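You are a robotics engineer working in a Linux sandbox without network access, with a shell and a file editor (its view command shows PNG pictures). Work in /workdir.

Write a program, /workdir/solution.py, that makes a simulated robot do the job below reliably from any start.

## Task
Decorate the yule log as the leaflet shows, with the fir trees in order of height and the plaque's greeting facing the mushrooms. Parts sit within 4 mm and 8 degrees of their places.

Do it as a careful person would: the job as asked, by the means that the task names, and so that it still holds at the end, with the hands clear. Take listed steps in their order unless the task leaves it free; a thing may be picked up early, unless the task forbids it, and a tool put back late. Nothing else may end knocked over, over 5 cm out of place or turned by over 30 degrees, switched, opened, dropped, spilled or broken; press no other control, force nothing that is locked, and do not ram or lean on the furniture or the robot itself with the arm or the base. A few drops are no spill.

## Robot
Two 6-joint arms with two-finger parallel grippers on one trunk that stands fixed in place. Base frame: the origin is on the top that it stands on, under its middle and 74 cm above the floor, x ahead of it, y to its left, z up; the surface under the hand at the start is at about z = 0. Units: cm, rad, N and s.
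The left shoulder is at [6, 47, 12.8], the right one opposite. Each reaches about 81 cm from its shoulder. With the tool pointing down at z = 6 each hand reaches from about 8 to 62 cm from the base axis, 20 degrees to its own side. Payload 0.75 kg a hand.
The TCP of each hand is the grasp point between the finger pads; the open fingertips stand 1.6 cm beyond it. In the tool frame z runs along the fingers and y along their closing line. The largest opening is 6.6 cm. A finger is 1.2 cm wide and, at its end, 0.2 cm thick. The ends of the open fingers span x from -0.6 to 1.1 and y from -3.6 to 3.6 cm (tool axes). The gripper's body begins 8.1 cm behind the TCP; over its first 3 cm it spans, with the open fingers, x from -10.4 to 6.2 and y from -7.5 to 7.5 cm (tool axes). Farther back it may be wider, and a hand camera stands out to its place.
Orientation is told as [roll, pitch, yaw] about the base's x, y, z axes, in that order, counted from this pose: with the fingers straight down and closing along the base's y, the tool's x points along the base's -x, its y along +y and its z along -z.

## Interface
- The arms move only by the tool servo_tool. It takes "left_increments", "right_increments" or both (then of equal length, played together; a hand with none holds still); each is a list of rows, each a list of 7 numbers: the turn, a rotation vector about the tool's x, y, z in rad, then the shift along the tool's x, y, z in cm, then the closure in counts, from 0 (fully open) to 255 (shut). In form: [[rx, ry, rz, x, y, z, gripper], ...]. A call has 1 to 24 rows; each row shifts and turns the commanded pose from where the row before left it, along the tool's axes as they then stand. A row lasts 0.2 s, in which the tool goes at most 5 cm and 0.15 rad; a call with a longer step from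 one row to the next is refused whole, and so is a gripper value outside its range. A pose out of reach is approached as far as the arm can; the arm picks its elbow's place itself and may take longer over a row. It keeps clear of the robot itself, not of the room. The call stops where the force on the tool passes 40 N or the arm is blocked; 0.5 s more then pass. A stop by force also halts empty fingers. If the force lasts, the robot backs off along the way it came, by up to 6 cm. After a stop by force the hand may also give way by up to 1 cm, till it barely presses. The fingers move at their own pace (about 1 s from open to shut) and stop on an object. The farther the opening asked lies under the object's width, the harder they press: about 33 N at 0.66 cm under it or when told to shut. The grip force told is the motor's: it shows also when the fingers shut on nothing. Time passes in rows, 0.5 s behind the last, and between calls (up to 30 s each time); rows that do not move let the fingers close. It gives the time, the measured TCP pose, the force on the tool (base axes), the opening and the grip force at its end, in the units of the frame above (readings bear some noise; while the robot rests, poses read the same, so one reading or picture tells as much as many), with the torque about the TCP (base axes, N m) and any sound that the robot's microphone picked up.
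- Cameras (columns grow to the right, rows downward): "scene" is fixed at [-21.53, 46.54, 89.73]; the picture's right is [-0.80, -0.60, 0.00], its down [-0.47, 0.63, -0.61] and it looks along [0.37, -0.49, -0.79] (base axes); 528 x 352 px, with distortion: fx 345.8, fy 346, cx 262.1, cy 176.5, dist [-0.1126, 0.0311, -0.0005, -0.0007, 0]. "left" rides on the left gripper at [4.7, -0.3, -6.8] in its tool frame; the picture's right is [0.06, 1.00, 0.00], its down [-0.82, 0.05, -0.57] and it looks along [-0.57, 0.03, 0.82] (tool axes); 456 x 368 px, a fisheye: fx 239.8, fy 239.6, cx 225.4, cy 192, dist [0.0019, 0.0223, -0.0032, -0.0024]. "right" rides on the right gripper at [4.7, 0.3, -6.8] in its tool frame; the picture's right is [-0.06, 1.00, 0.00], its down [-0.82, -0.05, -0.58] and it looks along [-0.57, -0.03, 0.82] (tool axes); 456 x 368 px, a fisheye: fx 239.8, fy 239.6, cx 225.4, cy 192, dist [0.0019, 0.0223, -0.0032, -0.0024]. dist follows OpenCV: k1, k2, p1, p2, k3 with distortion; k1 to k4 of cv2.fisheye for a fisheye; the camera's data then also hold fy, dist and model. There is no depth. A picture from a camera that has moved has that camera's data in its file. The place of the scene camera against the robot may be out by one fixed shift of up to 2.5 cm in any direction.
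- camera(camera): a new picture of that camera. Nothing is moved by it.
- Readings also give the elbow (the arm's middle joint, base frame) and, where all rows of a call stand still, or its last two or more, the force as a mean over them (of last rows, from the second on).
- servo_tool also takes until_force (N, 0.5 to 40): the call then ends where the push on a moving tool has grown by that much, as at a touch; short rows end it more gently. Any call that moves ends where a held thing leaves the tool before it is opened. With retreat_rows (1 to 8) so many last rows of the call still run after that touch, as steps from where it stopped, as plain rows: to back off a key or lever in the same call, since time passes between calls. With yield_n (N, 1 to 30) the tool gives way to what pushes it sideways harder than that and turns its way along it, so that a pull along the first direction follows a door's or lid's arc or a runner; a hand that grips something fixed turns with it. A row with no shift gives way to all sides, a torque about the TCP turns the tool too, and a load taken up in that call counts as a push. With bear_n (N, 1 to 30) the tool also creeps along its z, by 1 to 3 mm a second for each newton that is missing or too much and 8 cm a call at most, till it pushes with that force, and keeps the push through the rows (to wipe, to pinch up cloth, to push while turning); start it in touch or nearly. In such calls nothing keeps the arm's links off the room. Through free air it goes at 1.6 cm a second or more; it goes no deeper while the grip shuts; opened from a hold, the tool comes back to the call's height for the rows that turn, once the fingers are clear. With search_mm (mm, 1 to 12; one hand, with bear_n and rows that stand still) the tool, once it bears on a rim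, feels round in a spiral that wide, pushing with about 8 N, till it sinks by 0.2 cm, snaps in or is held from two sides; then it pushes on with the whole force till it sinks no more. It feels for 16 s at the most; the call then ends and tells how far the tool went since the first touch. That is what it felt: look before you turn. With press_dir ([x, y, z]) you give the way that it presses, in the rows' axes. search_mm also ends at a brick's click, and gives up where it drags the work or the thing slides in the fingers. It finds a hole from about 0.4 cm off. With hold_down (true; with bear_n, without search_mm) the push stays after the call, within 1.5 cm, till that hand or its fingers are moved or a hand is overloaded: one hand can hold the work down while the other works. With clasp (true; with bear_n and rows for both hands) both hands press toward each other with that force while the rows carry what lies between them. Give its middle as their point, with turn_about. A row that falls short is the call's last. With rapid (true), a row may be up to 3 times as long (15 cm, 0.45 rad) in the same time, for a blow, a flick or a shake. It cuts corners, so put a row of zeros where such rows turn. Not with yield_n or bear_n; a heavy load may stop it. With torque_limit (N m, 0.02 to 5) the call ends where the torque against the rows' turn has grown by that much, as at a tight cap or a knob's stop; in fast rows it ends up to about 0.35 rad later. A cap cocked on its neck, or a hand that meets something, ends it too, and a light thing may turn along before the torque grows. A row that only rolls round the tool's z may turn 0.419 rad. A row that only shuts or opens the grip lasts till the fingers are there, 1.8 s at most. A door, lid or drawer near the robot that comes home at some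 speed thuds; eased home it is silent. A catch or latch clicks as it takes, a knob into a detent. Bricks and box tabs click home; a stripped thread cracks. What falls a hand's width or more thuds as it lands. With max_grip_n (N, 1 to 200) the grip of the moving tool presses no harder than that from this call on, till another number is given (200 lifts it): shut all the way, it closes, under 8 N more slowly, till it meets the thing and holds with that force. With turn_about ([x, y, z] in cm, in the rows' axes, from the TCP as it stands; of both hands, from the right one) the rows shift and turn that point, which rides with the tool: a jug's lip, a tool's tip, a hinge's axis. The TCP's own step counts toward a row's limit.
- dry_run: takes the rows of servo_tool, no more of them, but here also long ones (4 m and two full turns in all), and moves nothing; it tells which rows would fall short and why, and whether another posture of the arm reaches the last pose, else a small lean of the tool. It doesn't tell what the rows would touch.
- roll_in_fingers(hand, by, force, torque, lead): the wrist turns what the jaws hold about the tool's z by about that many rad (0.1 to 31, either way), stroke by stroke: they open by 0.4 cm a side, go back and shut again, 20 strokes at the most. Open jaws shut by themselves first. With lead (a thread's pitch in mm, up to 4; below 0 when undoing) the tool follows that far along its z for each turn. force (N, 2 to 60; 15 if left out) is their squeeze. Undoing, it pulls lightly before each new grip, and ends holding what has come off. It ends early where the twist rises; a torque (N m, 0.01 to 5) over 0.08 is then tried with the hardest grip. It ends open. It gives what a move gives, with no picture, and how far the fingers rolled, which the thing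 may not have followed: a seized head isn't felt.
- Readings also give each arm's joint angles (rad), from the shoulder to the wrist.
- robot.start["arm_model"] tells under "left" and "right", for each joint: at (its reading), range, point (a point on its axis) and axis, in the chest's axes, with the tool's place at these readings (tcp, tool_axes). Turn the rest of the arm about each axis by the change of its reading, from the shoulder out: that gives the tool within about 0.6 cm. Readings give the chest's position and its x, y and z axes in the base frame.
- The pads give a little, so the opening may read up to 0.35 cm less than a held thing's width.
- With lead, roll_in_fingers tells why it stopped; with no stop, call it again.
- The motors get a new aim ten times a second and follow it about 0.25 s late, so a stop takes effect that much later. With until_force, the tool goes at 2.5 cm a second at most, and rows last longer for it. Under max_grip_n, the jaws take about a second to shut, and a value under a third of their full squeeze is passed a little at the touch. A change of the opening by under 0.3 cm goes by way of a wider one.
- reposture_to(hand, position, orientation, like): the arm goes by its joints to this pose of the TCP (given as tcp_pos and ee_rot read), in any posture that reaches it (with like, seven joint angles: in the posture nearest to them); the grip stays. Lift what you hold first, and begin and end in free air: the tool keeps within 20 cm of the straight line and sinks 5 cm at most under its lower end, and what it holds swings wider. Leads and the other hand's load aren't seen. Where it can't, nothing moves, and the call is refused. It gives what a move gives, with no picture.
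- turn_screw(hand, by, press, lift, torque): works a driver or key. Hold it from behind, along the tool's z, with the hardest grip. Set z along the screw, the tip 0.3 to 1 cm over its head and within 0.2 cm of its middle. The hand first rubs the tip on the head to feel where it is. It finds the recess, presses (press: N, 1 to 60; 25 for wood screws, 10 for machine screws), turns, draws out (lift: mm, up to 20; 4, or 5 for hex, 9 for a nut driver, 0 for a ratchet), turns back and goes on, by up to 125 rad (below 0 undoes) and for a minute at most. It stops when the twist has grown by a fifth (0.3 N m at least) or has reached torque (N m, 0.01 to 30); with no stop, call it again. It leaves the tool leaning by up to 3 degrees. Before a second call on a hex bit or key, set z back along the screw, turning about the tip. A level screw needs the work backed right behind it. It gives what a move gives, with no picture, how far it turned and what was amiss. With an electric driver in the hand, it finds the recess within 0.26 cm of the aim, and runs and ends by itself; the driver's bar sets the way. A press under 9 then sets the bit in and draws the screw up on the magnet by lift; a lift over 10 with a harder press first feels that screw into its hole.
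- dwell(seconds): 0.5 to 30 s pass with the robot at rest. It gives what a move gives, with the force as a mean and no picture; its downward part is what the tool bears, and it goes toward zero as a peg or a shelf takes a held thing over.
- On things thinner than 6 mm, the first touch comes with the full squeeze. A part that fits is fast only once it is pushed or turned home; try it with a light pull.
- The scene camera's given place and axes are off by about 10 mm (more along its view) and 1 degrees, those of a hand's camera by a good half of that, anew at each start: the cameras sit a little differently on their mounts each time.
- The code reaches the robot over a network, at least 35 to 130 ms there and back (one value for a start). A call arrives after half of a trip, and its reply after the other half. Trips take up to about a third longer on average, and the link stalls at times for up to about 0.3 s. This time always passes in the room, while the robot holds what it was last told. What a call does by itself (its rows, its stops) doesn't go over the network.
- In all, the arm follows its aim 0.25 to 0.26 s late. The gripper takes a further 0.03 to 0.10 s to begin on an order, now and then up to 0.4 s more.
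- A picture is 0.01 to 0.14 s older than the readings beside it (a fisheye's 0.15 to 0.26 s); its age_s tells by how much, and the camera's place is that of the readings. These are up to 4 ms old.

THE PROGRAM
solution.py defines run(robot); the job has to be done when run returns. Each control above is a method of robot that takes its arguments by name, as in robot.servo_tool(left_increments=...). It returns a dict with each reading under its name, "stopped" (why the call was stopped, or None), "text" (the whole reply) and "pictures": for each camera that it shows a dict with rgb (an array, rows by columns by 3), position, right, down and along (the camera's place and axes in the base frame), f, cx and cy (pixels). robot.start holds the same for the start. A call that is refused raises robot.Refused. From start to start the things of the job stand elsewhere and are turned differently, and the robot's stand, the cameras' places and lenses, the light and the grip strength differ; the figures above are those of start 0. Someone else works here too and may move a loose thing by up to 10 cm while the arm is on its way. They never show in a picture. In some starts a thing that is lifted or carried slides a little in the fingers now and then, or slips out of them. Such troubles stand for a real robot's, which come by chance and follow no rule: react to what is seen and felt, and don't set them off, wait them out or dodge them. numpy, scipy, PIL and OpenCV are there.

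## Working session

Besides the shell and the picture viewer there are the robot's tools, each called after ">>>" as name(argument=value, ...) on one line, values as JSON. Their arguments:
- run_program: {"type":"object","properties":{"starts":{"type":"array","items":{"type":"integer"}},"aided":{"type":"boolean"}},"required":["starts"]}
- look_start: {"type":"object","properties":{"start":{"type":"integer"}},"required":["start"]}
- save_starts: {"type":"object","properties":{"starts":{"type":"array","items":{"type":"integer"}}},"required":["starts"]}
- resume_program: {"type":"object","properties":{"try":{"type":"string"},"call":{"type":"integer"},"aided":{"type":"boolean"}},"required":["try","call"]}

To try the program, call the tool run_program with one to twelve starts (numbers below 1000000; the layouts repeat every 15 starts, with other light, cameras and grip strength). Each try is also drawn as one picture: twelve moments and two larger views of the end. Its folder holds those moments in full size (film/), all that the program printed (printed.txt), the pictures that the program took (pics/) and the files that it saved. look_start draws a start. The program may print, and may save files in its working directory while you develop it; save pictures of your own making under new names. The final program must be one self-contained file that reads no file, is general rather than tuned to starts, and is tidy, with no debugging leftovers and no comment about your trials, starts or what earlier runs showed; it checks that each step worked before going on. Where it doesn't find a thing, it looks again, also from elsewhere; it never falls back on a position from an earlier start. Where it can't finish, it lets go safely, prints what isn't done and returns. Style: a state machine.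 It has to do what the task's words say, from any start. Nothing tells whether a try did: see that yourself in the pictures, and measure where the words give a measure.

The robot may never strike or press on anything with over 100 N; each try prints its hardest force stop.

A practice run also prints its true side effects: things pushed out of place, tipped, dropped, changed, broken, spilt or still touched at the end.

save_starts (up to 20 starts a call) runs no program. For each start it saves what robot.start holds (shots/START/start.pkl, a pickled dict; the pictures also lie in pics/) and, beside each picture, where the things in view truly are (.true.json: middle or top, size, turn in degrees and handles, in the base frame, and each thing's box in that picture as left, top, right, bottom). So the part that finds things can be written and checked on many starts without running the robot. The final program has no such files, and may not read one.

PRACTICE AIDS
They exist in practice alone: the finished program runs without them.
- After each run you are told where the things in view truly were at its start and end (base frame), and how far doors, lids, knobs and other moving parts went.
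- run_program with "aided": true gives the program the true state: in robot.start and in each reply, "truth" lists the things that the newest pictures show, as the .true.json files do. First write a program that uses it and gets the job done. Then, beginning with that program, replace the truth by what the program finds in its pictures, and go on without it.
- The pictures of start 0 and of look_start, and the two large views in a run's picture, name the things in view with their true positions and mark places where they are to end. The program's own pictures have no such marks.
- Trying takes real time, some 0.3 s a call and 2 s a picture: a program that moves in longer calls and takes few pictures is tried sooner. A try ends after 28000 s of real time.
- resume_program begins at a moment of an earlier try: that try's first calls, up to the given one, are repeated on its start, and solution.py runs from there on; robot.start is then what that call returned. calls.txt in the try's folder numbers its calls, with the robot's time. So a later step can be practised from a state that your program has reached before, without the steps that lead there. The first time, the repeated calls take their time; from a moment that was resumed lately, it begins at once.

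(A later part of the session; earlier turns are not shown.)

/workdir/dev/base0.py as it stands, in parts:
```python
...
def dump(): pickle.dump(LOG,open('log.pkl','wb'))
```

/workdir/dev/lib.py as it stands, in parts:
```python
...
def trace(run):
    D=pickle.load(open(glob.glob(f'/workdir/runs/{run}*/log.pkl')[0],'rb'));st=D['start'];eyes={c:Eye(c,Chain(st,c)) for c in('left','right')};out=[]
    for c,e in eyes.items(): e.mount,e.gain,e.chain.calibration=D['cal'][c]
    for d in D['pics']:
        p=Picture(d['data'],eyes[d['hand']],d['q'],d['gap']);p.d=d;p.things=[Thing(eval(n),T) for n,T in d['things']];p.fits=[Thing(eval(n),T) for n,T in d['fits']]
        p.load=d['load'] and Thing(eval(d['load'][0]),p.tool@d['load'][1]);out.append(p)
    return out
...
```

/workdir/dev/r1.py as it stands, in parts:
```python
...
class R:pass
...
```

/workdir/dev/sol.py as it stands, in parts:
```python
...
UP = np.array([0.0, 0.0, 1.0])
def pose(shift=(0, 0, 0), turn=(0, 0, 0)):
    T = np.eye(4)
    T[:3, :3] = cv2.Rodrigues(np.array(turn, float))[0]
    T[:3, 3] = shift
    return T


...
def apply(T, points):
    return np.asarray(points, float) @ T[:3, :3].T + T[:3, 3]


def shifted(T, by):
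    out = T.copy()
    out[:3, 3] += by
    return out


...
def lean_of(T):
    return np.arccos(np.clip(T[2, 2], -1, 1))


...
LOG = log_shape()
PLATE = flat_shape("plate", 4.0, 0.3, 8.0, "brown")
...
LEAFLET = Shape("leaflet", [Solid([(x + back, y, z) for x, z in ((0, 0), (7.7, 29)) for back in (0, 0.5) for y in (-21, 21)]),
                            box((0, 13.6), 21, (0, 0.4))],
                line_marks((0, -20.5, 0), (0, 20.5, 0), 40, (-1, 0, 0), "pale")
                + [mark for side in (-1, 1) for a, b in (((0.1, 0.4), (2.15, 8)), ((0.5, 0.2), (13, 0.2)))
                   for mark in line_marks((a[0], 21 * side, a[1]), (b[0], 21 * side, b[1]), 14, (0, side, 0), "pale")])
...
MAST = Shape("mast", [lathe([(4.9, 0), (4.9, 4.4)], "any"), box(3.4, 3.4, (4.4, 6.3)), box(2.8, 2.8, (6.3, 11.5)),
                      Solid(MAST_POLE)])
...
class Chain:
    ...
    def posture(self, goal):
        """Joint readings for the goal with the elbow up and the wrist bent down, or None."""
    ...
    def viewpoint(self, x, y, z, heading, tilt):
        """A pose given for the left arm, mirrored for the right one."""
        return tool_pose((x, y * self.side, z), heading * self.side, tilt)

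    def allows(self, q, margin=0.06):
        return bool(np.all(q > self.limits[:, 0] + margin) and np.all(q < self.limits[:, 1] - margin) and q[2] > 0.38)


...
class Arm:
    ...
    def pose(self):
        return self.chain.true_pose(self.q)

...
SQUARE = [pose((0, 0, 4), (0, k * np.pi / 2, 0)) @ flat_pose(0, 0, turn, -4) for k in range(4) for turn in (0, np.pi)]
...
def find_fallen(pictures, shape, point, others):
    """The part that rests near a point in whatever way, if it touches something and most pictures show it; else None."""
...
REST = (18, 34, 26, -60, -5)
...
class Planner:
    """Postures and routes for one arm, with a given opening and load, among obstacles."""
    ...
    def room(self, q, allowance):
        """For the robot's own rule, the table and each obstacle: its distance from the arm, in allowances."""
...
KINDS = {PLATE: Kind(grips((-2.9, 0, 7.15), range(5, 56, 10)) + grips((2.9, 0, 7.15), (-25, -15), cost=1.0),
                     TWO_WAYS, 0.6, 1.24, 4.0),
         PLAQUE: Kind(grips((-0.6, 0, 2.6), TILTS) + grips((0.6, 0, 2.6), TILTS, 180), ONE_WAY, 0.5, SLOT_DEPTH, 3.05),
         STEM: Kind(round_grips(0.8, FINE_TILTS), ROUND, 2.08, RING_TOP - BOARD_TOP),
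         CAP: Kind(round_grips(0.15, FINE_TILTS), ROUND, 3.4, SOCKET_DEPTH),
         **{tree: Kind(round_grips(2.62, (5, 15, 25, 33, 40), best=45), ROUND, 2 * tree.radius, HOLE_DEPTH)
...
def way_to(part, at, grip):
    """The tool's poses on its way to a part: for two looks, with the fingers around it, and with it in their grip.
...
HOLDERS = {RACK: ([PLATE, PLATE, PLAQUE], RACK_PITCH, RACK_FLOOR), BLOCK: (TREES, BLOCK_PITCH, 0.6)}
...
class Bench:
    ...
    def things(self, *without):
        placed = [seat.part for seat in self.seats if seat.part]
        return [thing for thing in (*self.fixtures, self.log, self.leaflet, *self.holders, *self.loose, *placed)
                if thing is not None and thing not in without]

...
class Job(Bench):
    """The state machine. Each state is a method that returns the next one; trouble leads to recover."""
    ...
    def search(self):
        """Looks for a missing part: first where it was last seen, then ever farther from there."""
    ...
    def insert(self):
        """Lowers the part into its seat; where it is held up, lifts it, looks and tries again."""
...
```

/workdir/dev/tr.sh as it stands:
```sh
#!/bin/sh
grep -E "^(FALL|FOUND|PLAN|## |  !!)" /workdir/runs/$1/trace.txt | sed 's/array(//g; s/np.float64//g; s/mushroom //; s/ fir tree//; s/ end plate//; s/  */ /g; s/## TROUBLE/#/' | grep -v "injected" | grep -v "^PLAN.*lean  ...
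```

>>> run_program(starts=[2,3,4,5,6,8,9,10], aided=true)

```text
start 2: the program ran to its end; ended at 578 s after 253 calls; force stops 0; side effects: none; picture: runs/035_start2/film.png
truly, at the start (base frame, cm): chocolate end plate middle [17.2, 30.7, 4.6], turned -84.0 degrees; chocolate end plate middle [17.8, 25.2, 4.6], turned -84.0 degrees; greeting plaque middle [18.5, 19.7, 2.7], turned 6.0 degrees; tall fir tree middle [25.6, -36.2, 4.8], turned 69.0 degrees; medium fir tree middle [23.3, -42.3, 4.3], turned 69.0 degrees; small fir tree middle [28.0, -30.0, 3.9], turned 69.0 degrees; mushroom stem middle [1.1, 22.3, 1.7], turned 116.0 degrees; mushroom cap middle [11.6, -22.5, 0.9], turned 89.0 degrees; mushroom stem middle [4.9, 28.8, 1.7], turned 110.0 degrees; mushroom cap middle [10.2, -31.1, 0.9], turned 109.0 degrees; mushroom stem middle [1.7, 11.7, 1.7], turned 85.0 degrees; mushroom cap middle [4.2, -31.7, 0.9], turned 69.0 degrees; yule log leaflet middle [36.8, 0.6, 14.5], turned -91.0 degrees; yule log middle [16.5, -2.2, 3.8], turned -90.0 degrees; chocolate rack middle [17.8, 25.2, 0.9], turned -84.0 degrees; tree block middle [25.6, -36.2, 1.5], turned -111.0 degrees
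truly, at the end (base frame, cm): chocolate end plate middle [24.0, 32.0, 1.3], turned -165.0 degrees; chocolate end plate middle [19.1, 10.6, 4.8], turned 90.0 degrees; greeting plaque middle [19.0, 18.6, 2.7], turned 7.0 degrees; tall fir tree middle [25.6, -36.2, 4.8], turned 69.0 degrees; medium fir tree middle [23.3, -42.3, 4.3], turned 69.0 degrees; small fir tree middle [28.0, -30.0, 3.9], turned 69.0 degrees; mushroom stem middle [1.1, 22.3, 1.7], turned 116.0 degrees; mushroom cap middle [11.6, -22.5, 0.9], turned 89.0 degrees; mushroom stem middle [4.9, 28.8, 1.7], turned 110.0 degrees; mushroom cap middle [10.2, -31.1, 0.9], turned 109.0 degrees; mushroom stem middle [1.7, 11.7, 1.7], turned 85.0 degrees; mushroom cap middle [4.2, -31.7, 0.9], turned 69.0 degrees; tree block middle [25.6, -36.2, 1.5], turned -111.0 degrees; chocolate rack middle [18.3, 23.8, 0.9], turned -83.0 degrees; yule log middle [16.5, -2.3, 3.8], turned -90.0 degrees; yule log leaflet middle [36.8, 0.6, 14.5], turned -91.0 degrees
show right end plate injected slip
fetch right end plate the plate is not where it was
fetch left end plate the plate is not where it was
choose right end plate  grip brings the right end plate to its place
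fetch right end plate the plate is not where it was
fetch right end plate the plate is not where it was
fetch right end plate the plate is not where it was
GIVEN UP right end plate
The yule log is decorated.

start 3: the program ran to its end; ended at 432 s after 183 calls; force stops 0; side effects: none; picture: runs/035_start3/film.png
truly, at the start (base frame, cm): chocolate end plate middle [26.2, 36.7, 4.6], turned -69.0 degrees; chocolate end plate middle [28.2, 31.5, 4.6], turned -69.0 degrees; greeting plaque middle [30.2, 26.4, 2.7], turned 21.0 degrees; tall fir tree middle [20.0, -30.9, 4.8], turned 76.0 degrees; medium fir tree middle [18.3, -37.2, 4.3], turned 76.0 degrees; small fir tree middle [21.6, -24.5, 3.9], turned 76.0 degrees; mushroom stem middle [1.2, 30.7, 1.7], turned 54.0 degrees; mushroom cap middle [7.6, -19.1, 0.9], turned 126.0 degrees; mushroom stem middle [13.8, 24.5, 1.7], turned 68.0 degrees; mushroom cap middle [7.4, -26.2, 0.9], turned 77.0 degrees; mushroom stem middle [4.2, 19.5, 1.7], turned 120.0 degrees; mushroom cap middle [-0.1, -30.8, 0.9], turned 75.0 degrees; chocolate rack middle [28.2, 31.5, 0.9], turned -69.0 degrees; yule log leaflet middle [35.9, -3.6, 14.5], turned -93.0 degrees; tree block middle [20.0, -30.9, 1.5], turned -104.0 degrees; yule log middle [16.5, 2.8, 3.8], turned -90.0 degrees
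truly, at the end (base frame, cm): chocolate end plate middle [19.0, 15.6, 4.8], turned -90.0 degrees; chocolate end plate middle [26.9, 10.7, 2.4], turned -154.0 degrees; greeting plaque middle [30.2, 26.5, 2.7], turned 21.0 degrees; tall fir tree middle [20.0, -30.9, 4.8], turned 76.0 degrees; medium fir tree middle [18.3, -37.2, 4.3], turned 76.0 degrees; small fir tree middle [21.6, -24.5, 3.9], turned 76.0 degrees; mushroom stem middle [1.2, 30.7, 1.7], turned 54.0 degrees; mushroom cap middle [7.6, -19.1, 0.9], turned 126.0 degrees; mushroom stem middle [13.8, 24.5, 1.7], turned 68.0 degrees; mushroom cap middle [7.4, -26.2, 0.9], turned 77.0 degrees; mushroom stem middle [4.2, 19.5, 1.7], turned 120.0 degrees; mushroom cap middle [-0.1, -30.8, 0.9], turned 75.0 degrees; tree block middle [20.0, -30.9, 1.5], turned -104.0 degrees; chocolate rack middle [28.2, 31.6, 0.9], turned -69.0 degrees; yule log leaflet middle [36.4, -3.6, 14.5], turned -94.0 degrees; yule log middle [16.5, 2.7, 3.8], turned -90.0 degrees
show right end plate injected slip
choose right end plate  grip brings the right end plate to its place
search right end plate a plate is nowhere to be seen
GIVEN UP right end plate
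The yule log is decorated.

start 4: the program ran to its end; ended at 527 s after 235 calls; force stops 0; side effects: none; picture: runs/035_start4/film.png
truly, at the start (base frame, cm): chocolate end plate middle [18.2, 32.7, 4.6], turned -82.0 degrees; chocolate end plate middle [19.0, 27.3, 4.6], turned -82.0 degrees; greeting plaque middle [19.8, 21.8, 2.7], turned 8.0 degrees; tall fir tree middle [22.5, -34.3, 4.8], turned 80.0 degrees; medium fir tree middle [21.4, -40.8, 4.3], turned 80.0 degrees; small fir tree middle [23.6, -27.8, 3.9], turned 80.0 degrees; mushroom stem middle [9.9, 31.8, 1.7], turned 64.0 degrees; mushroom cap middle [13.7, -23.9, 0.9], turned 108.0 degrees; mushroom stem middle [3.5, 27.3, 1.7], turned 90.0 degrees; mushroom cap middle [4.3, -31.9, 0.9], turned 52.0 degrees; mushroom stem middle [2.2, 8.0, 1.7], turned 103.0 degrees; mushroom cap middle [11.0, -30.1, 0.9], turned 93.0 degrees; yule log leaflet middle [36.2, 1.4, 14.5], turned -92.0 degrees; yule log middle [16.5, -2.2, 3.8], turned -90.0 degrees; chocolate rack middle [19.0, 27.3, 0.9], turned -82.0 degrees; tree block middle [22.5, -34.3, 1.5], turned -100.0 degrees
truly, at the end (base frame, cm): chocolate end plate middle [19.2, 10.6, 4.8], turned -90.0 degrees; chocolate end plate middle [19.1, -15.1, 4.8], turned 90.0 degrees; greeting plaque middle [19.1, 20.2, 2.7], turned 5.0 degrees; tall fir tree middle [22.5, -34.3, 4.8], turned 80.0 degrees; medium fir tree middle [21.4, -40.8, 4.3], turned 80.0 degrees; small fir tree middle [23.6, -27.8, 3.9], turned 80.0 degrees; mushroom stem middle [9.9, 31.8, 1.7], turned 64.0 degrees; mushroom cap middle [13.7, -23.9, 0.9], turned 108.0 degrees; mushroom stem middle [3.5, 27.3, 1.7], turned 90.0 degrees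; mushroom cap middle [4.3, -31.9, 0.9], turned 52.0 degrees; mushroom stem middle [2.2, 8.0, 1.7], turned 103.0 degrees; mushroom cap middle [11.0, -30.1, 0.9], turned 93.0 degrees; tree block middle [22.5, -34.3, 1.5], turned -100.0 degrees; chocolate rack middle [18.7, 25.8, 0.9], turned -85.0 degrees; yule log middle [16.5, -2.2, 3.8], turned -90.0 degrees; yule log leaflet middle [36.2, 1.4, 14.5], turned -92.0 degrees
show right end plate injected slip
fetch left end plate the plate is not where it was
carry left end plate injected slip
The yule log is decorated.

start 5: the program ran to its end; ended at 550 s after 228 calls; force stops 0; side effects: none; picture: runs/035_start5/film.png
truly, at the start (base frame, cm): chocolate end plate middle [16.5, 32.6, 4.6], turned -79.0 degrees; chocolate end plate middle [17.6, 27.2, 4.6], turned -79.0 degrees; greeting plaque middle [18.6, 21.8, 2.7], turned 11.0 degrees; tall fir tree middle [25.0, -34.8, 4.8], turned 68.0 degrees; medium fir tree middle [22.6, -40.9, 4.3], turned 68.0 degrees; small fir tree middle [27.5, -28.7, 3.9], turned 68.0 degrees; mushroom stem middle [2.0, 29.9, 1.7], turned 93.0 degrees; mushroom cap middle [14.7, -22.5, 0.9], turned 128.0 degrees; mushroom stem middle [2.8, 25.3, 1.7], turned 99.0 degrees; mushroom cap middle [7.0, -32.2, 0.9], turned 87.0 degrees; mushroom stem middle [4.0, 17.6, 1.7], turned 94.0 degrees; mushroom cap middle [14.2, -35.0, 0.9], turned 99.0 degrees; yule log leaflet middle [34.6, -1.6, 14.5], turned -89.0 degrees; yule log middle [16.5, -2.2, 3.8], turned -90.0 degrees; tree block middle [25.0, -34.8, 1.5], turned -112.0 degrees; chocolate rack middle [17.6, 27.2, 0.9], turned -79.0 degrees
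truly, at the end (base frame, cm): chocolate end plate middle [19.0, 10.6, 4.8], turned 90.0 degrees; chocolate end plate middle [24.0, 28.2, 1.4], turned 177.0 degrees; greeting plaque middle [18.6, 21.8, 2.7], turned 11.0 degrees; tall fir tree middle [25.0, -34.8, 4.8], turned 68.0 degrees; medium fir tree middle [22.6, -40.9, 4.3], turned 68.0 degrees; small fir tree middle [27.5, -28.7, 3.9], turned 68.0 degrees; mushroom stem middle [2.0, 29.9, 1.7], turned 93.0 degrees; mushroom cap middle [14.7, -22.5, 0.9], turned 128.0 degrees; mushroom stem middle [2.8, 25.3, 1.7], turned 99.0 degrees; mushroom cap middle [7.0, -32.2, 0.9], turned 87.0 degrees; mushroom stem middle [4.0, 17.6, 1.7], turned 94.0 degrees; mushroom cap middle [14.2, -35.0, 0.9], turned 99.0 degrees; tree block middle [25.0, -34.8, 1.5], turned -112.0 degrees; chocolate rack middle [17.5, 27.2, 0.9], turned -79.0 degrees; yule log leaflet middle [34.6, -1.6, 14.5], turned -89.0 degrees; yule log middle [16.5, -2.3, 3.8], turned -90.0 degrees
show right end plate injected slip
show right end plate injected slip
choose right end plate  grip brings the right end plate to its place
choose right end plate  grip brings the right end plate to its place
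choose right end plate  grip brings the right end plate to its place
GIVEN UP right end plate
The yule log is decorated.

start 6: the program ran to its end; ended at 494 s after 206 calls; force stops 0; side effects: yl stem0 on the floor; picture: runs/035_start6/film.png
truly, at the start (base frame, cm): chocolate end plate middle [29.2, 37.7, 4.6], turned -59.0 degrees; chocolate end plate middle [32.0, 33.0, 4.6], turned -59.0 degrees; greeting plaque middle [34.8, 28.2, 2.7], turned 31.0 degrees; tall fir tree middle [20.0, -31.4, 4.8], turned 83.0 degrees; medium fir tree middle [19.2, -38.0, 4.3], turned 83.0 degrees; small fir tree middle [20.8, -24.9, 3.9], turned 83.0 degrees; mushroom stem middle [17.8, 29.9, 1.7], turned 65.0 degrees; mushroom cap middle [3.6, -13.4, 0.9], turned 72.0 degrees; mushroom stem middle [0.9, 32.1, 1.7], turned 96.0 degrees; mushroom cap middle [5.9, -23.8, 0.9], turned 127.0 degrees; mushroom stem middle [1.9, 20.0, 1.7], turned 119.0 degrees; mushroom cap middle [-0.3, -31.3, 0.9], turned 122.0 degrees; yule log leaflet middle [32.9, 0.5, 14.5], turned -90.0 degrees; chocolate rack middle [32.0, 33.0, 0.9], turned -59.0 degrees; yule log middle [16.5, 2.8, 3.8], turned -90.0 degrees; tree block middle [20.0, -31.4, 1.5], turned -97.0 degrees
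truly, at the end (base frame, cm): chocolate end plate middle [19.1, 15.6, 4.8], turned -90.0 degrees; chocolate end plate middle [18.6, 28.8, 0.3], turned 173.0 degrees; greeting plaque middle [34.8, 28.2, 2.7], turned 31.0 degrees; tall fir tree middle [20.0, -31.4, 4.8], turned 83.0 degrees; medium fir tree middle [19.2, -38.0, 4.3], turned 83.0 degrees; small fir tree middle [20.8, -24.9, 3.9], turned 83.0 degrees; mushroom stem middle [-81.4, -17.0, -73.0], turned 10.0 degrees; mushroom cap middle [3.6, -13.4, 0.9], turned 72.0 degrees; mushroom stem middle [0.9, 32.1, 1.7], turned 96.0 degrees; mushroom cap middle [5.9, -23.8, 0.9], turned 127.0 degrees; mushroom stem middle [1.9, 20.0, 1.7], turned 119.0 degrees; mushroom cap middle [-0.3, -31.3, 0.9], turned 122.0 degrees; tree block middle [20.0, -31.4, 1.5], turned -97.0 degrees; chocolate rack middle [32.0, 33.0, 0.9], turned -59.0 degrees; yule log middle [16.5, 2.7, 3.8], turned -90.0 degrees; yule log leaflet middle [32.9, 0.5, 14.5], turned -90.0 degrees
show right end plate injected slip
choose right end plate  grip brings the right end plate to its place
choose right end plate  grip brings the right end plate to its place
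choose right end plate  grip brings the right end plate to its place
choose right end plate  grip brings the right end plate to its place
GIVEN UP right end plate
The yule log is decorated.

start 8: the program ran to its end; ended at 542 s after 237 calls; force stops 0; side effects: none; picture: runs/035_start8/film.png
truly, at the start (base frame, cm): chocolate end plate middle [20.2, 37.1, 4.6], turned -92.0 degrees; chocolate end plate middle [20.0, 31.6, 4.6], turned -92.0 degrees; greeting plaque middle [19.7, 26.1, 2.7], turned -2.0 degrees; tall fir tree middle [22.3, -30.2, 4.8], turned 80.0 degrees; medium fir tree middle [21.2, -36.8, 4.3], turned 80.0 degrees; small fir tree middle [23.4, -23.7, 3.9], turned 80.0 degrees; mushroom stem middle [0.5, 25.3, 1.7], turned 59.0 degrees; mushroom cap middle [13.1, -22.7, 0.9], turned 122.0 degrees; mushroom stem middle [3.6, 30.7, 1.7], turned 76.0 degrees; mushroom cap middle [8.6, -33.9, 0.9], turned 94.0 degrees; mushroom stem middle [1.5, 18.2, 1.7], turned 126.0 degrees; mushroom cap middle [1.2, -29.4, 0.9], turned 107.0 degrees; yule log leaflet middle [34.5, 2.7, 14.5], turned -87.0 degrees; tree block middle [22.3, -30.2, 1.5], turned -100.0 degrees; yule log middle [16.5, -2.2, 3.8], turned -90.0 degrees; chocolate rack middle [20.0, 31.6, 0.9], turned -92.0 degrees
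truly, at the end (base frame, cm): chocolate end plate middle [10.2, 32.8, 0.3], turned -47.0 degrees; chocolate end plate middle [19.2, 10.6, 4.8], turned -90.0 degrees; greeting plaque middle [19.6, 26.2, 2.7], turned -3.0 degrees; tall fir tree middle [22.3, -30.2, 4.8], turned 80.0 degrees; medium fir tree middle [21.2, -36.8, 4.3], turned 80.0 degrees; small fir tree middle [23.4, -23.7, 3.9], turned 80.0 degrees; mushroom stem middle [0.5, 25.3, 1.7], turned 59.0 degrees; mushroom cap middle [13.1, -22.7, 0.9], turned 122.0 degrees; mushroom stem middle [3.6, 30.7, 1.7], turned 76.0 degrees; mushroom cap middle [8.6, -33.9, 0.9], turned 94.0 degrees; mushroom stem middle [1.5, 18.2, 1.7], turned 126.0 degrees; mushroom cap middle [1.2, -29.4, 0.9], turned 107.0 degrees; tree block middle [22.3, -30.2, 1.5], turned -100.0 degrees; chocolate rack middle [20.0, 31.9, 0.9], turned -93.0 degrees; yule log leaflet middle [34.5, 2.7, 14.5], turned -87.0 degrees; yule log middle [16.5, -2.3, 3.8], turned -90.0 degrees
show right end plate injected slip
fetch right end plate the plate is not where it was
show right end plate injected slip
choose right end plate  grip brings the right end plate to its place
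fetch right end plate the plate is not where it was
choose right end plate  grip brings the right end plate to its place
GIVEN UP right end plate
The yule log is decorated.

start 9: the program ran to its end; ended at 682 s after 295 calls; force stops 0; side effects: none; picture: runs/035_start9/film.png
truly, at the start (base frame, cm): chocolate end plate middle [28.7, 30.7, 4.6], turned -69.0 degrees; chocolate end plate middle [30.7, 25.6, 4.6], turned -69.0 degrees; greeting plaque middle [32.6, 20.5, 2.7], turned 21.0 degrees; tall fir tree middle [21.6, -31.7, 4.8], turned 92.0 degrees; medium fir tree middle [21.8, -38.3, 4.3], turned 92.0 degrees; small fir tree middle [21.4, -25.1, 3.9], turned 92.0 degrees; mushroom stem middle [0.3, 32.1, 1.7], turned 94.0 degrees; mushroom cap middle [2.0, -19.2, 0.9], turned 87.0 degrees; mushroom stem middle [15.7, 23.4, 1.7], turned 85.0 degrees; mushroom cap middle [10.3, -33.0, 0.9], turned 121.0 degrees; mushroom stem middle [3.0, 19.6, 1.7], turned 96.0 degrees; mushroom cap middle [0.4, -29.8, 0.9], turned 112.0 degrees; yule log leaflet middle [34.3, -9.8, 14.5], turned -87.0 degrees; chocolate rack middle [30.7, 25.6, 0.9], turned -69.0 degrees; tree block middle [21.6, -31.7, 1.5], turned -88.0 degrees; yule log middle [16.5, -2.2, 3.8], turned -90.0 degrees
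truly, at the end (base frame, cm): chocolate end plate middle [19.0, 10.6, 4.8], turned -90.0 degrees; chocolate end plate middle [19.0, -15.1, 4.8], turned 90.0 degrees; greeting plaque middle [33.7, 20.0, 2.7], turned 21.0 degrees; tall fir tree middle [21.6, -31.7, 4.8], turned 92.0 degrees; medium fir tree middle [21.8, -38.3, 4.3], turned 92.0 degrees; small fir tree middle [21.4, -25.1, 3.9], turned 92.0 degrees; mushroom stem middle [0.3, 32.1, 1.7], turned 94.0 degrees; mushroom cap middle [2.0, -19.2, 0.9], turned 87.0 degrees; mushroom stem middle [15.7, 23.4, 1.7], turned 85.0 degrees; mushroom cap middle [10.3, -33.0, 0.9], turned 121.0 degrees; mushroom stem middle [3.0, 19.6, 1.7], turned 96.0 degrees; mushroom cap middle [0.4, -29.8, 0.9], turned 112.0 degrees; tree block middle [21.6, -31.7, 1.5], turned -88.0 degrees; chocolate rack middle [31.5, 25.1, 0.9], turned -70.0 degrees; yule log leaflet middle [34.3, -10.0, 14.5], turned -87.0 degrees; yule log middle [16.5, -2.2, 3.8], turned -90.0 degrees
show right end plate injected slip
choose right end plate  grip brings the right end plate to its place
show right end plate injected slip
fetch right end plate the plate is not where it was
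The yule log is decorated.

start 10: the program ran to its end; ended at 542 s after 223 calls; force stops 0; side effects: none; picture: runs/035_start10/film.png
truly, at the start (base frame, cm): chocolate end plate middle [16.1, 32.0, 4.6], turned -90.0 degrees; chocolate end plate middle [16.1, 26.5, 4.6], turned -90.0 degrees; greeting plaque middle [16.2, 21.0, 2.7], turned 0.0 degrees; tall fir tree middle [19.9, -32.5, 4.8], turned 90.0 degrees; medium fir tree middle [19.8, -39.1, 4.3], turned 90.0 degrees; small fir tree middle [19.9, -25.9, 3.9], turned 90.0 degrees; mushroom stem middle [5.8, 31.3, 1.7], turned 111.0 degrees; mushroom cap middle [2.1, -17.8, 0.9], turned 110.0 degrees; mushroom stem middle [1.1, 18.9, 1.7], turned 78.0 degrees; mushroom cap middle [2.4, -30.3, 0.9], turned 60.0 degrees; mushroom stem middle [2.0, 8.3, 1.7], turned 123.0 degrees; mushroom cap middle [11.1, -34.8, 0.9], turned 94.0 degrees; yule log leaflet middle [35.4, 1.6, 14.5], turned -90.0 degrees; yule log middle [16.5, -2.2, 3.8], turned -90.0 degrees; tree block middle [19.9, -32.5, 1.5], turned -90.0 degrees; chocolate rack middle [16.1, 26.5, 0.9], turned -90.0 degrees
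truly, at the end (base frame, cm): chocolate end plate middle [17.5, 35.6, 0.3], turned -91.0 degrees; chocolate end plate middle [19.0, 10.4, 4.8], turned -90.0 degrees; greeting plaque middle [17.2, 16.9, 2.8], turned 1.0 degrees; tall fir tree middle [19.9, -32.5, 4.8], turned 90.0 degrees; medium fir tree middle [19.8, -39.1, 4.3], turned 90.0 degrees; small fir tree middle [19.9, -25.9, 3.9], turned 90.0 degrees; mushroom stem middle [5.8, 31.3, 1.7], turned 111.0 degrees; mushroom cap middle [2.1, -17.8, 0.9], turned 110.0 degrees; mushroom stem middle [1.1, 18.9, 1.7], turned 78.0 degrees; mushroom cap middle [2.4, -30.3, 0.9], turned 60.0 degrees; mushroom stem middle [2.0, 8.3, 1.7], turned 123.0 degrees; mushroom cap middle [11.1, -34.8, 0.9], turned 94.0 degrees; tree block middle [19.9, -32.5, 1.5], turned -90.0 degrees; chocolate rack middle [16.9, 22.7, 1.2], turned -89.0 degrees; yule log middle [16.5, -2.5, 3.8], turned -90.0 degrees; yule log leaflet middle [35.4, 1.6, 14.5], turned -90.0 degrees
show right end plate injected slip
choose right end plate  grip brings the right end plate to its place
fetch right end plate the plate is not where it was
choose right end plate  grip brings the right end plate to its place
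choose right end plate  grip brings the right end plate to its place
GIVEN UP right end plate
The yule log is decorated.
```

```bash
cd /workdir; for s in 2 3 4 5 6 8 9 10; do echo "-- $s"; grep -E "^(FALL|FOUND|PLAN|## |  !!)" runs/035_start$s/trace.txt | sed 's/array(//g; s/np.float64//g; s/ end plate//g; s/  */ /g; s/## TROUBLE/#/; s/FOUND \[[^]]*\] \[[^]]*\]/F/; s/brings the.*//' | grep -v injected | cut -c1-100 | head -16; done
```

```text
-- 2
PLAN [15.98 30.63 4.6 ] lean 0 [('left', (0.6), 55), ('right', (5.2), 35)] right [ 18.02 -15.32 0.8 
FALL plate row 5 at [17.39 30.39 9.65] gap 0.0
PLAN [16.71 24.56 4.6 ] lean 0 [('left', (0.6), 55), ('right', (5.2), 35)] right [ 18.02 -15.32 0.8 
# fetch right the plate is not where it was
F ([22.38, 32.42, 1.16]), 72) truth ([23.5, 32.5, 1.4], 90)
PLAN [16.74 24.53 4.6 ] lean 0 [('left', (0.2), 25)] left [18.01 10.42 0.8 ]
# fetch left the plate is not where it was
F ([17.15, 24.31, 4.53]), 0) truth ([18.3, 23.6, 4.6], 0)
PLAN [17.15 24.31 4.53] lean 0 [('left', (0.2), 25)] left [18.01 10.42 0.8 ]
# choose right no grip 
PLAN [17.64 17.83 4.6 ] lean 0 [('left', (0.6), 55), ('right', (5.2), 35)] right [ 18.33 -15.19 0.8 
# fetch right the plate is not where it was
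PLAN [16.31 29.29 4.6 ] lean 0 [('left', (0.6), 55), ('right', (5.2), 35)] right [ 18.33 -15.19 0.8 
# fetch right the plate is not where it was
PLAN [16.19 29.27 4.6 ] lean 0 [('left', (0.7), 55), ('right', (5.2), 35)] right [ 18.33 -15.19 0.8 
# fetch right the plate is not where it was
-- 3
PLAN [27.93 31.79 4.6 ] lean 0 [('left', (0.6), 55), ('right', (5.2), 35)] right [18.93 -9.85 0.8 ]
FALL plate row 13 at [20.25 -2.52 15.18] gap 0.0
F ([26.65, 11.04, 2.37]), 65) truth ([26.9, 10.7, 2.4], 79)
PLAN [25.93 36.89 4.6 ] lean 0 [('left', (0.2), 25)] left [18.91 15.89 0.8 ]
# choose right no grip 
F None truth ([26.9, 10.7, 2.4], 79)
# search right a plate is nowhere to be seen
## GIVEN UP right
-- 4
PLAN [19.6 27.48 4.6 ] lean 0 [('left', (0.6), 55), ('right', (5.2), 35)] right [ 19.29 -15.03 0.8 ]
FALL plate row 2 at [19.86 19.94 12.46] gap 0.01
PLAN [19.65 27.44 4.6 ] lean 0 [('left', (0.6), 55), ('right', (5.2), 35)] right [ 19.29 -15.03 0.8 
PLAN [18.83 33.05 4.6 ] lean 0 [('left', (0.3), 25)] left [19.71 10.45 0.8 ]
# fetch left the plate is not where it was
PLAN [19.46 30.2 4.6 ] lean 0 [('left', (0.2), 25)] left [19.71 10.45 0.8 ]
FALL plate row 3 at [19.68 11.45 8.09] gap 0.0
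F ([21.67, 25.83, 2.06]), 74) truth ([21.0, 25.7, 2.1], 74)
PLAN [21.67 25.83 2.06] lean 74 [('left', (0.9), 15)] left [19.71 10.45 0.8 ]
PLAN [19.35 10.65 4.8 ] lean 0 [('left', (0.9), 15)] left [19.35 10.65 0.8 ]
-- 5
PLAN [15.69 32.56 4.6 ] lean 0 [('left', (0.6), 55), ('right', (5.2), 35)] right [ 18.53 -15.16 0.8 
FALL plate row 6 at [17.86 33.59 10.34] gap 0.0
F ([17.98, 32.06, 2.19]), 90) truth ([18.4, 32.3, 2.1], 90)
PLAN [17.98 32.06 2.19] lean 90 [('left', (0.4), 15)] left [18.44 10.58 0.8 ]
PLAN [16.72 27.11 4.6 ] lean 0 [('left', (0.6), 55), ('right', (5.2), 35)] right [ 18.75 -15.1 0.8 ]
FALL plate row 14 at [18.13 28.36 13.24] gap 0.0
F ([23.65, 27.99, 1.45]), 73) truth ([24.0, 28.2, 1.4], 90)
# choose right no grip 
F ([23.59, 28.17, 1.43]), 72) truth ([24.0, 28.2, 1.4], 90)
# choose right no grip 
F ([23.53, 28.24, 1.39]), 72) truth ([24.0, 28.2, 1.4], 90)
# choose right no grip 
## GIVEN UP right
-- 6
PLAN [31.71 33.28 4.6 ] lean 0 [('left', (1.2), 55), ('right', (5.2), 35)] right [19.33 -9.89 0.8 ]
 !! ['heard: thud']
FALL plate row 14 at [22.76 25.97 12.86] gap 0.0
F ([18.51, 28.76, 0.23]), 90) truth ([18.6, 28.8, 0.3], 90)
PLAN [28.83 37.96 4.6 ] lean 0 [('left', (0.2), 25)] left [19.04 15.85 0.8 ]
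# choose right no grip 
F ([18.53, 28.78, 0.22]), 89) truth ([18.6, 28.8, 0.3], 90)
# choose right no grip 
F ([18.56, 28.94, 0.17]), 90) truth ([18.6, 28.8, 0.3], 90)
# choose right no grip 
F ([18.59, 29.07, 0.2 ]), 89) truth ([18.6, 28.8, 0.3], 90)
# choose right no grip 
## GIVEN UP right
-- 8
PLAN [19.98 37.02 4.6 ] lean 0 [('left', (0.9), 25), ('right', (5.1), 35)] right [ 18.88 -15.12 0.8 
FALL plate row 13 at [17.64 35.28 21.16] gap 0.0
PLAN [19.58 37.6 4.6 ] lean 0 [('left', (0.9), 25), ('right', (5.1), 35)] right [ 18.88 -15.12 0.8 ]
# fetch right the plate is not where it was
F ([19.6 , 38.92, 1.52]), 68) truth ([19.8, 39.1, 1.7], 111)
PLAN [19.76 31.52 4.6 ] lean 0 [('left', (0.3), 25)] left [18.78 10.62 0.8 ]
PLAN [19.6 38.92 1.52] lean 68 [('left', (2.2), 15), ('right', (5.2), 45)] right [ 19.13 -15.01 0.8 
 !! ['heard: thud']
FALL plate row 10 at [17.99 9.96 16.83] gap 0.0
F ([ 9.98, 32.9 , 0.09]), 89) truth ([10.2, 32.8, 0.3], 90)
# choose right no grip 
PLAN [20.1 32.21 4.6 ] lean 0 [('left', (1.3), 15), ('right', (5.2), 45)] right [ 19.13 -15.01 0.8 ]
# fetch right the plate is not where it was
F ([ 9.95, 33.06, 0.37]), 87) truth ([10.2, 32.8, 0.3], 90)
# choose right no grip 
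## GIVEN UP right
-- 9
PLAN [30.84 25.85 4.6 ] lean 0 [('left', (0.6), 55), ('right', (5.2), 35)] right [ 19.27 -14.96 0.8 
FALL plate row 6 at [22.84 14.98 18.66] gap 0.0
F ([27.94, 16.26, 1.45]), 73) truth ([27.6, 16.3, 1.4], 90)
PLAN [28.95 30.98 4.6 ] lean 0 [('left', (0.2), 25)] left [19.28 10.78 0.8 ]
# choose right no grip 
F ([27.94, 16.26, 1.46]), 74) truth ([27.6, 16.3, 1.4], 90)
PLAN [27.94 16.26 1.46] lean 74 [('left', (3.0), 25), ('right', (5.1), 35)] right [ 19.56 -14.81 0.8
FALL plate row 6 at [21.56 17.1 12.08] gap 0.0
PLAN [31.14 25.32 4.6 ] lean 0 [('left', (0.6), 55), ('right', (5.2), 35)] right [ 19.56 -14.81 0.8 
# fetch right the plate is not where it was
F ([24.6 , 25.68, 1.43]), 73) truth ([24.2, 25.4, 1.5], 90)
PLAN [24.6 25.68 1.43] lean 73 [('left', (3.7), 15), ('right', (5.2), 45)] right [ 19.56 -14.81 0.8 
PLAN [ 19.06 -14.93 4.8 ] lean 0 [('right', (5.2), 45)] right [ 19.06 -14.93 0.8 ]
-- 10
PLAN [15.56 31.79 4.6 ] lean 0 [('left', (0.6), 55), ('right', (5.2), 35)] right [ 18.94 -15.36 0.8 
FALL plate row 6 at [16.58 33.55 11.18] gap 0.0
F ([16.77, 37.06, 3.39]), 45) truth ([17.2, 37.5, 3.4], 45)
PLAN [15.66 25.99 4.6 ] lean 0 [('left', (0.2), 25)] left [18.77 10.38 0.8 ]
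# choose right no grip 
PLAN [16.55 16.65 4.6 ] lean 0 [('left', (0.6), 55), ('right', (5.2), 35)] right [ 19.23 -15.43 0.8 
# fetch right the plate is not where it was
F ([17.04, 35.22, 0.24]), 90) truth ([17.5, 35.6, 0.3], 90)
# choose right no grip 
F ([17.05, 35.25, 0.24]), 89) truth ([17.5, 35.6, 0.3], 90)
# choose right no grip 
## GIVEN UP right
```

```bash
cd /workdir/dev && sed -n 80,140p lib.py | grep -n "def trace" -A14; cat > r4.py <<'EOF'
from r1 import *
import re
def load(run,nth):
    D=pickle.load(open(f'/workdir/runs/{run}/log.pkl','rb'));P=trace(run)
    lines=[l for l in open(f'/workdir/runs/{run}/trace.txt') if l.startswith('FOUND') and 'None truth' not in l]
    ns=eval(re.match(r'FOUND (\[.*?\])',lines[nth]).group(1));pt=np.array(re.search(r'\] \[(.*?)\]',lines[nth]).group(1).split(),float)
    r=R();r.start=D['start'];j=Job(r)
    for h in j.hands:h.eye.mount,h.eye.gain,h.chain.calibration=D['cal'][h.name];h.q=h.chain.posture(h.chain.viewpoint(*REST))
    T=P[ns[-1]].things
    j.log.pose=[t for t in T if t.shape is LOG][0].pose;j.leaflet=[t for t in T if t.shape is LEAFLET][0];j.holders=[t for t in T if t.shape in HOLDERS];j.mast.pose=[t for t in T if t.shape is MAST][0].pose
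    j.loose=[t for t in T if t.shape in KINDS and t.pose[2,3]>-10]
    part=find_fallen([P[n] for n in ns],PLATE,pt,T);j.loose.append(part)
    return j,part
if __name__=='__main__':
  for a in sys.argv[1:]:
    run,n=a.split(':');j,part=load(run,int(n));ob=j.things(part);print(a,part.middle,round(np.degrees(lean_of(part.pose))))
    pickle.dump((j.log.pose,part.pose),open('/tmp/x.pkl','wb'))
    for at in part.pose@SQUARE:
        if at[2,2]<-.1: continue
        out=[]
        for _,g in KINDS[PLATE].grips:
            best=(-99,'')
            for h in j.hands:
                pl=Planner(h.chain,ob,2.8);above,_,around,closing=way_to(part,at,g);w=(9,'')
                for tag,T in (('A',around),('C',closing),('U',above),('L',shifted(closing,2.5*UP))):
                    q=h.chain.posture(T)
                    if q is None or q[2]<.45 or not h.chain.allows(q,.12): w=min(w,(-9,tag+'reach'));continue
                    r=pl.room(q,pl.allowance);w=min(w,(r.min(),tag+(['zone','table']+[o.shape.kind for o in ob])[r.argmin()]))
                best=max(best,w)
            out.append(f'{best[1]}{best[0]:.1f}')
        print(' top',apply(at,(0,0,8)).round(1),'slope',at[2,0].round(2),*out)
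EOF
python r4.py 035_start2:0 035_start3:0 035_start5:1 035_start10:0 035_start9:0
```

```text
7:def trace(run):
8-    D=pickle.load(open(glob.glob(f'/workdir/runs/{run}*/log.pkl')[0],'rb'));st=D['start'];eyes={c:Eye(c,Chain(st,c)) for c in('left','right')};out=[]
9-    for c,e in eyes.items(): e.mount,e.gain,e.chain.calibration=D['cal'][c]
10-    for d in D['pics']:
11-        p=Picture(d['data'],eyes[d['hand']],d['q'],d['gap']);p.d=d;p.things=[Thing(eval(n),T) for n,T in d['things']];p.fits=[Thing(eval(n),T) for n,T in d['fits']]
12-        p.load=d['load'] and Thing(eval(d['load'][0]),p.tool@d['load'][1]);out.append(p)
13-    return out
14-def sheet(ims,cols,name='a'):
15-    h=max(i.shape[0] for i in ims);w=max(i.shape[1] for i in ims);M=np.zeros((-(-len(ims)//cols)*h,cols*w,3),np.uint8)
16-    for k,i in enumerate(ims):M[k//cols*h:k//cols*h+i.shape[0],k%cols*w:k%cols*w+i.shape[1]]=i
17-    cv2.imwrite(f'/workdir/view/{name}.png',M)
18-def boxwire(im,p,T,solid,box,s,col=(0,255,0)):
19-    c=apply(T,solid.corners)
20-    for a,b in solid.ends:
21-        u=(p.project(np.linspace(c[a],c[b],12))-box[:2]+.5)*s-.5
035_start2:0 [22.4  32.39  1.15] 72
 top [18.6 31.9  2.4] slope -0.01 Azone-1.1 Uplate-0.3 Uplate-0.4 Uplate-0.6 Arack-0.7 Atable-0.9 Areach-9.0 Areach-9.0
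 top [18.6 31.9  2.4] slope 0.01 Azone-0.9 Areach-9.0 Areach-9.0 Areach-9.0 Areach-9.0 Areach-9.0 Uplate-0.5 Aplate-0.2
 top [21.8 36.4  1.1] slope -0.31 Azone-1.5 Azone-3.1 Areach-9.0 Areach-9.0 Areach-9.0 Areach-9.0 Atable-5.5 Atable-5.5
 top [21.8 36.4  1.1] slope 0.31 Atable-5.4 Atable-5.5 Atable-5.5 Atable-5.4 Atable-5.3 Atable-5.1 Areach-9.0 Creach-9.0
 top [22.9 28.4  1.2] slope 0.31 Atable-5.0 Atable-5.0 Atable-5.1 Atable-5.0 Lreach-9.0 Creach-9.0 Uplate-0.8 Uplate-0.6
 top [22.9 28.4  1.2] slope -0.31 Aplate-0.4 Uplate-0.7 Uplate-0.8 Uplate-0.6 Uplate-0.5 Aplate-0.4 Atable-5.1 Atable-5.0
035_start3:0 [26.22 10.92  2.62] 70
 top [22.5 11.2  4. ] slope -0.19 Ulog-5.4 Alog-5.3 Alog-5.4 Ulog-5.7 Ulog-5.8 Ureach-9.0 Alog-3.8 Alog-4.2
 top [22.5 11.2  4. ] slope 0.19 Ulog-5.2 Alog-4.1 Alog-3.7 Alog-3.3 Areach-9.0 Areach-9.0 Ulog-5.2 Alog-5.0
 top [26.2  7.   3.4] slope 0.34 Cleaflet-0.4 Aleaflet-0.4 Cwall-1.5 Awall-1.5 Areach-9.0 Areach-9.0 Alog-3.8 Alog-3.4
 top [26.2  7.   3.4] slope -0.34 Alog-1.9 Alog-2.6 Alog-3.3 Ulog-3.9 Ulog-5.7 Ulog-7.1 Uwall-2.0 Uwall-1.9
035_start5:1 [23.65 27.99  1.45] 73
 top [19.8 28.1  2.6] slope -0.0 Arack0.1 Uzone-1.1 Areach-9.0 Areach-9.0 Areach-9.0 Areach-9.0 Alog-0.6 Aplate-0.1
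 top [19.8 28.1  2.6] slope 0.0 Azone0.3 Arack0.8 Arack0.3 Arack-0.3 Arack-0.7 Atable-0.8 Areach-9.0 Azone-2.4
 top [23.6 24.   1.5] slope -0.29 Arack-1.0 Arack-0.8 Arack-0.6 Arack-0.5 Arack-0.4 Arack-0.4 Atable-3.8 Atable-3.8
 top [23.6 24.   1.5] slope 0.29 Atable-3.7 Atable-3.8 Atable-3.8 Creach-9.0 Areach-9.0 Areach-9.0 Arack-0.5 Arack-0.7
 top [23.7 32.   1.5] slope 0.29 Atable-3.7 Atable-3.8 Atable-3.8 Atable-3.8 Atable-3.7 Atable-4.0 Creach-9.0 Lreach-9.0
 top [23.7 32.   1.5] slope -0.29 Arack0.2 Arack-0.4 Uzone-1.7 Areach-9.0 Areach-9.0 Areach-9.0 Atable-3.8 Atable-3.8
035_start10:0 [16.77 37.06  3.39] 45
 top [15.5 39.6  6.2] slope 0.1 Aarm base-1.2 Areach-9.0 Areach-9.0 Areach-9.0 Areach-9.0 Areach-9.0 Aarm base-3.5 Aarm base-3.5
 top [15.5 39.6  6.2] slope -0.1 Aarm base-3.4 Aarm base-3.4 Aarm base-3.5 Aarm base-3.6 Areach-9.0 Areach-9.0 Azone-0.3 Azone-0.7
 top [13.4 34.9  3.8] slope -0.71 Aplate0.1 Azone0.2 Azone-0.4 Azone-0.8 Aarm base-1.5 Aarm base-2.2 Atable-5.8 Atable-4.5
 top [13.4 34.9  3.8] slope 0.71 Arack-0.8 Atable-1.3 Atable-2.3 Atable-3.2 Lreach-9.0 Creach-9.0 Lreach-9.0 Lreach-9.0
035_start9:0 [27.95 16.25  1.47] 73
 top [31.2 18.3  2.6] slope 0.0 Uwall-1.8 Uwall-1.6 Arack-1.5 Arack-1.4 Arack-1.0 Atable-0.8 Uwall-2.3 Uwall-2.1
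 top [31.2 18.3  2.6] slope -0.0 Uwall-2.1 Uwall-2.1 Uwall-2.1 Creach-9.0 Areach-9.0 Areach-9.0 Arack-1.5 Arack-1.4
 top [30.1 12.8  1.5] slope -0.29 Lreach-9.0 Lreach-9.0 Lreach-9.0 Ureach-9.0 Ureach-9.0 Uwall-2.2 Creach-9.0 Creach-9.0
 top [30.1 12.8  1.5] slope 0.29 Atable-3.7 Creach-9.0 Creach-9.0 Creach-9.0 Creach-9.0 Atable-4.0 Lreach-9.0 Lreach-9.0
 top [25.9 19.7  1.5] slope 0.29 Creach-9.0 Creach-9.0 Lreach-9.0 Lreach-9.0 Lreach-9.0 Lreach-9.0 Uplate-0.3 Creach-9.0
 top [25.9 19.7  1.5] slope -0.29 Areach-9.0 Creach-9.0 Creach-9.0 Creach-9.0 Creach-9.0 Creach-9.0 Atable-3.8 Atable-3.8
```

View /workdir/runs/035_start10/film.png

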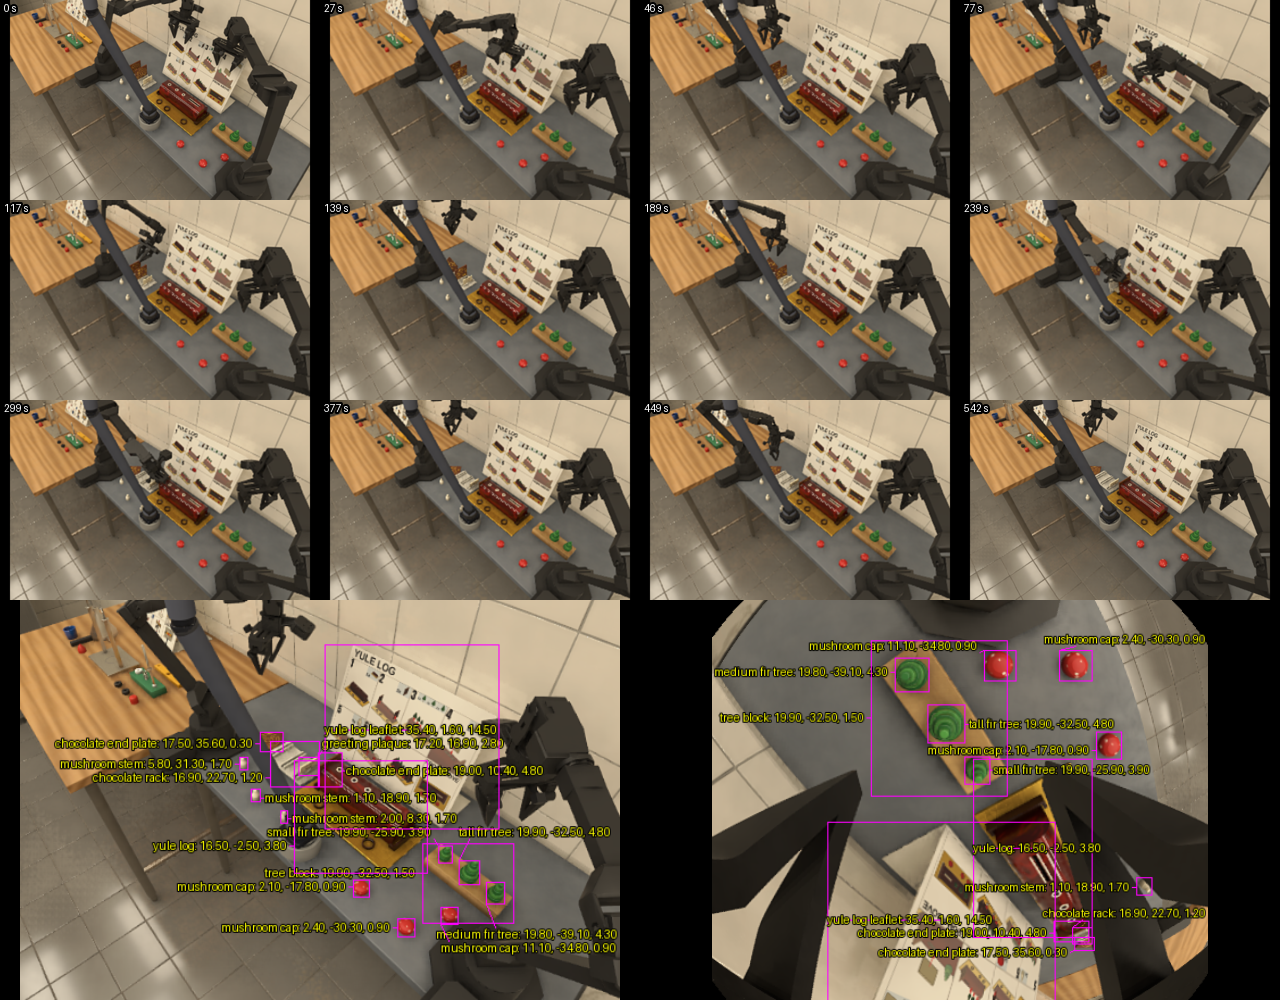

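```bash
cd /workdir && python - <<'EOF'
import pickle,sys
sys.path.insert(0,'dev')
D=pickle.load(open('runs/035_start10/log.pkl','rb'));last=None
for n,p in enumerate(D['pics']):
    s=[(x['name'].split()[-1],x['centre'],x['tilt']) for x in p['truth'] if any(w in x['name'] for w in('rack','plate'))]
    r=[x for x in s if x[0]=='rack']
    if r and r!=last: print(n,p['state'],s);last=r
EOF
grep -n "==\|pic 2[6-9]\|pic 3[0-2]" runs/035_start10/trace.txt | sed -n 8,32p | cut -c1-170
```

```text
0 survey [('plate', [16.1, 32.0, 4.6], 0), ('plate', [16.1, 26.5, 4.6], 0), ('rack', [16.1, 26.5, 0.9], 0)]
23 search [('plate', [17.2, 37.5, 3.4], 45), ('plate', [16.2, 26.4, 4.6], 0), ('rack', [16.2, 26.5, 0.9], 0)]
24 search [('plate', [17.2, 37.5, 3.4], 45), ('plate', [16.2, 26.4, 4.6], 0), ('rack', [16.2, 26.4, 0.9], 0)]
30 carry [('plate', [17.5, 35.6, 0.3], 90), ('plate', [18.5, 11.4, 8.1], 7), ('rack', [17.0, 16.7, 7.6], 65)]
31 insert [('plate', [17.5, 35.6, 0.3], 90), ('plate', [18.8, 10.4, 7.3], 7), ('rack', [17.0, 15.2, 8.0], 78)]
32 show [('plate', [17.5, 35.6, 0.3], 90), ('plate', [18.9, -5.0, 14.9], 1), ('rack', [16.9, 22.7, 1.2], 2)]
57:  pic 26 left tcp [17.06 39.03 15.53] gap 6.58
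59:== choose left end plate cpu 37 t 196.1
61:== fetch left end plate cpu 39 t 196.1
63:  pic 27 left tcp [12.52 25.92 13.76] gap 2.77 believed [15.66 25.99  4.6 ] truth plate [16.2, 26.4, 4.6] yaw -90.0 tilt 0
73:  pic 28 left tcp [12.72 26.27 10.31] gap 2.77 believed [15.92 26.4   4.46] truth plate [16.2, 26.4, 4.6] yaw -90.0 tilt 0
81:  pic 29 left tcp [12.97 26.35  8.8 ] gap 0.5 believed [16.04 26.4   4.51] truth plate [16.2, 26.4, 4.6] yaw -90.0 tilt 0
87:== carry left end plate cpu 40 t 231.3
89:  pic 30 left tcp [15.01 11.24 11.94] gap 0.5 believed [18.66 11.29  8.06] truth plate [18.5, 11.4, 8.1] yaw -90.0 tilt 7 onlog [ 2.  13.8  8.1]
97:== insert left end plate cpu 40 t 237.2
99:  pic 31 left tcp [15.25 10.21 11.14] gap 0.5 believed [18.74 10.27  7.31] truth plate [18.8, 10.4, 7.3] yaw -89.0 tilt 7 onlog [ 2.3 12.8  7.3]
115:== show left end plate cpu 40 t 257.7
118:  pic 32 right tcp [ 14.32 -13.22  25.23] gap 6.6 believed [16.03 26.39  4.47] truth rack [16.9, 22.7, 1.2] yaw -89.0 tilt 2 onlog [ 0.4 25.2  1.2]
131:== carry left end plate cpu 42 t 273.6
141:== insert left end plate cpu 43 t 281.3
159:== release left end plate cpu 43 t 302.6
162:== verify left end plate cpu 43 t 308.3
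170:== choose left end plate cpu 44 t 308.3
172:== recover right end plate cpu 45 t 308.3
177:== choose right end plate cpu 45 t 323.3
178:== search right end plate cpu 45 t 323.3
192:== choose right end plate cpu 47 t 350.3
194:== fetch right end plate cpu 47 t 350.3
203:== recover right end plate cpu 47 t 361.6
208:== choose right end plate cpu 47 t 377.0
209:== search right end plate cpu 47 t 377.0
```

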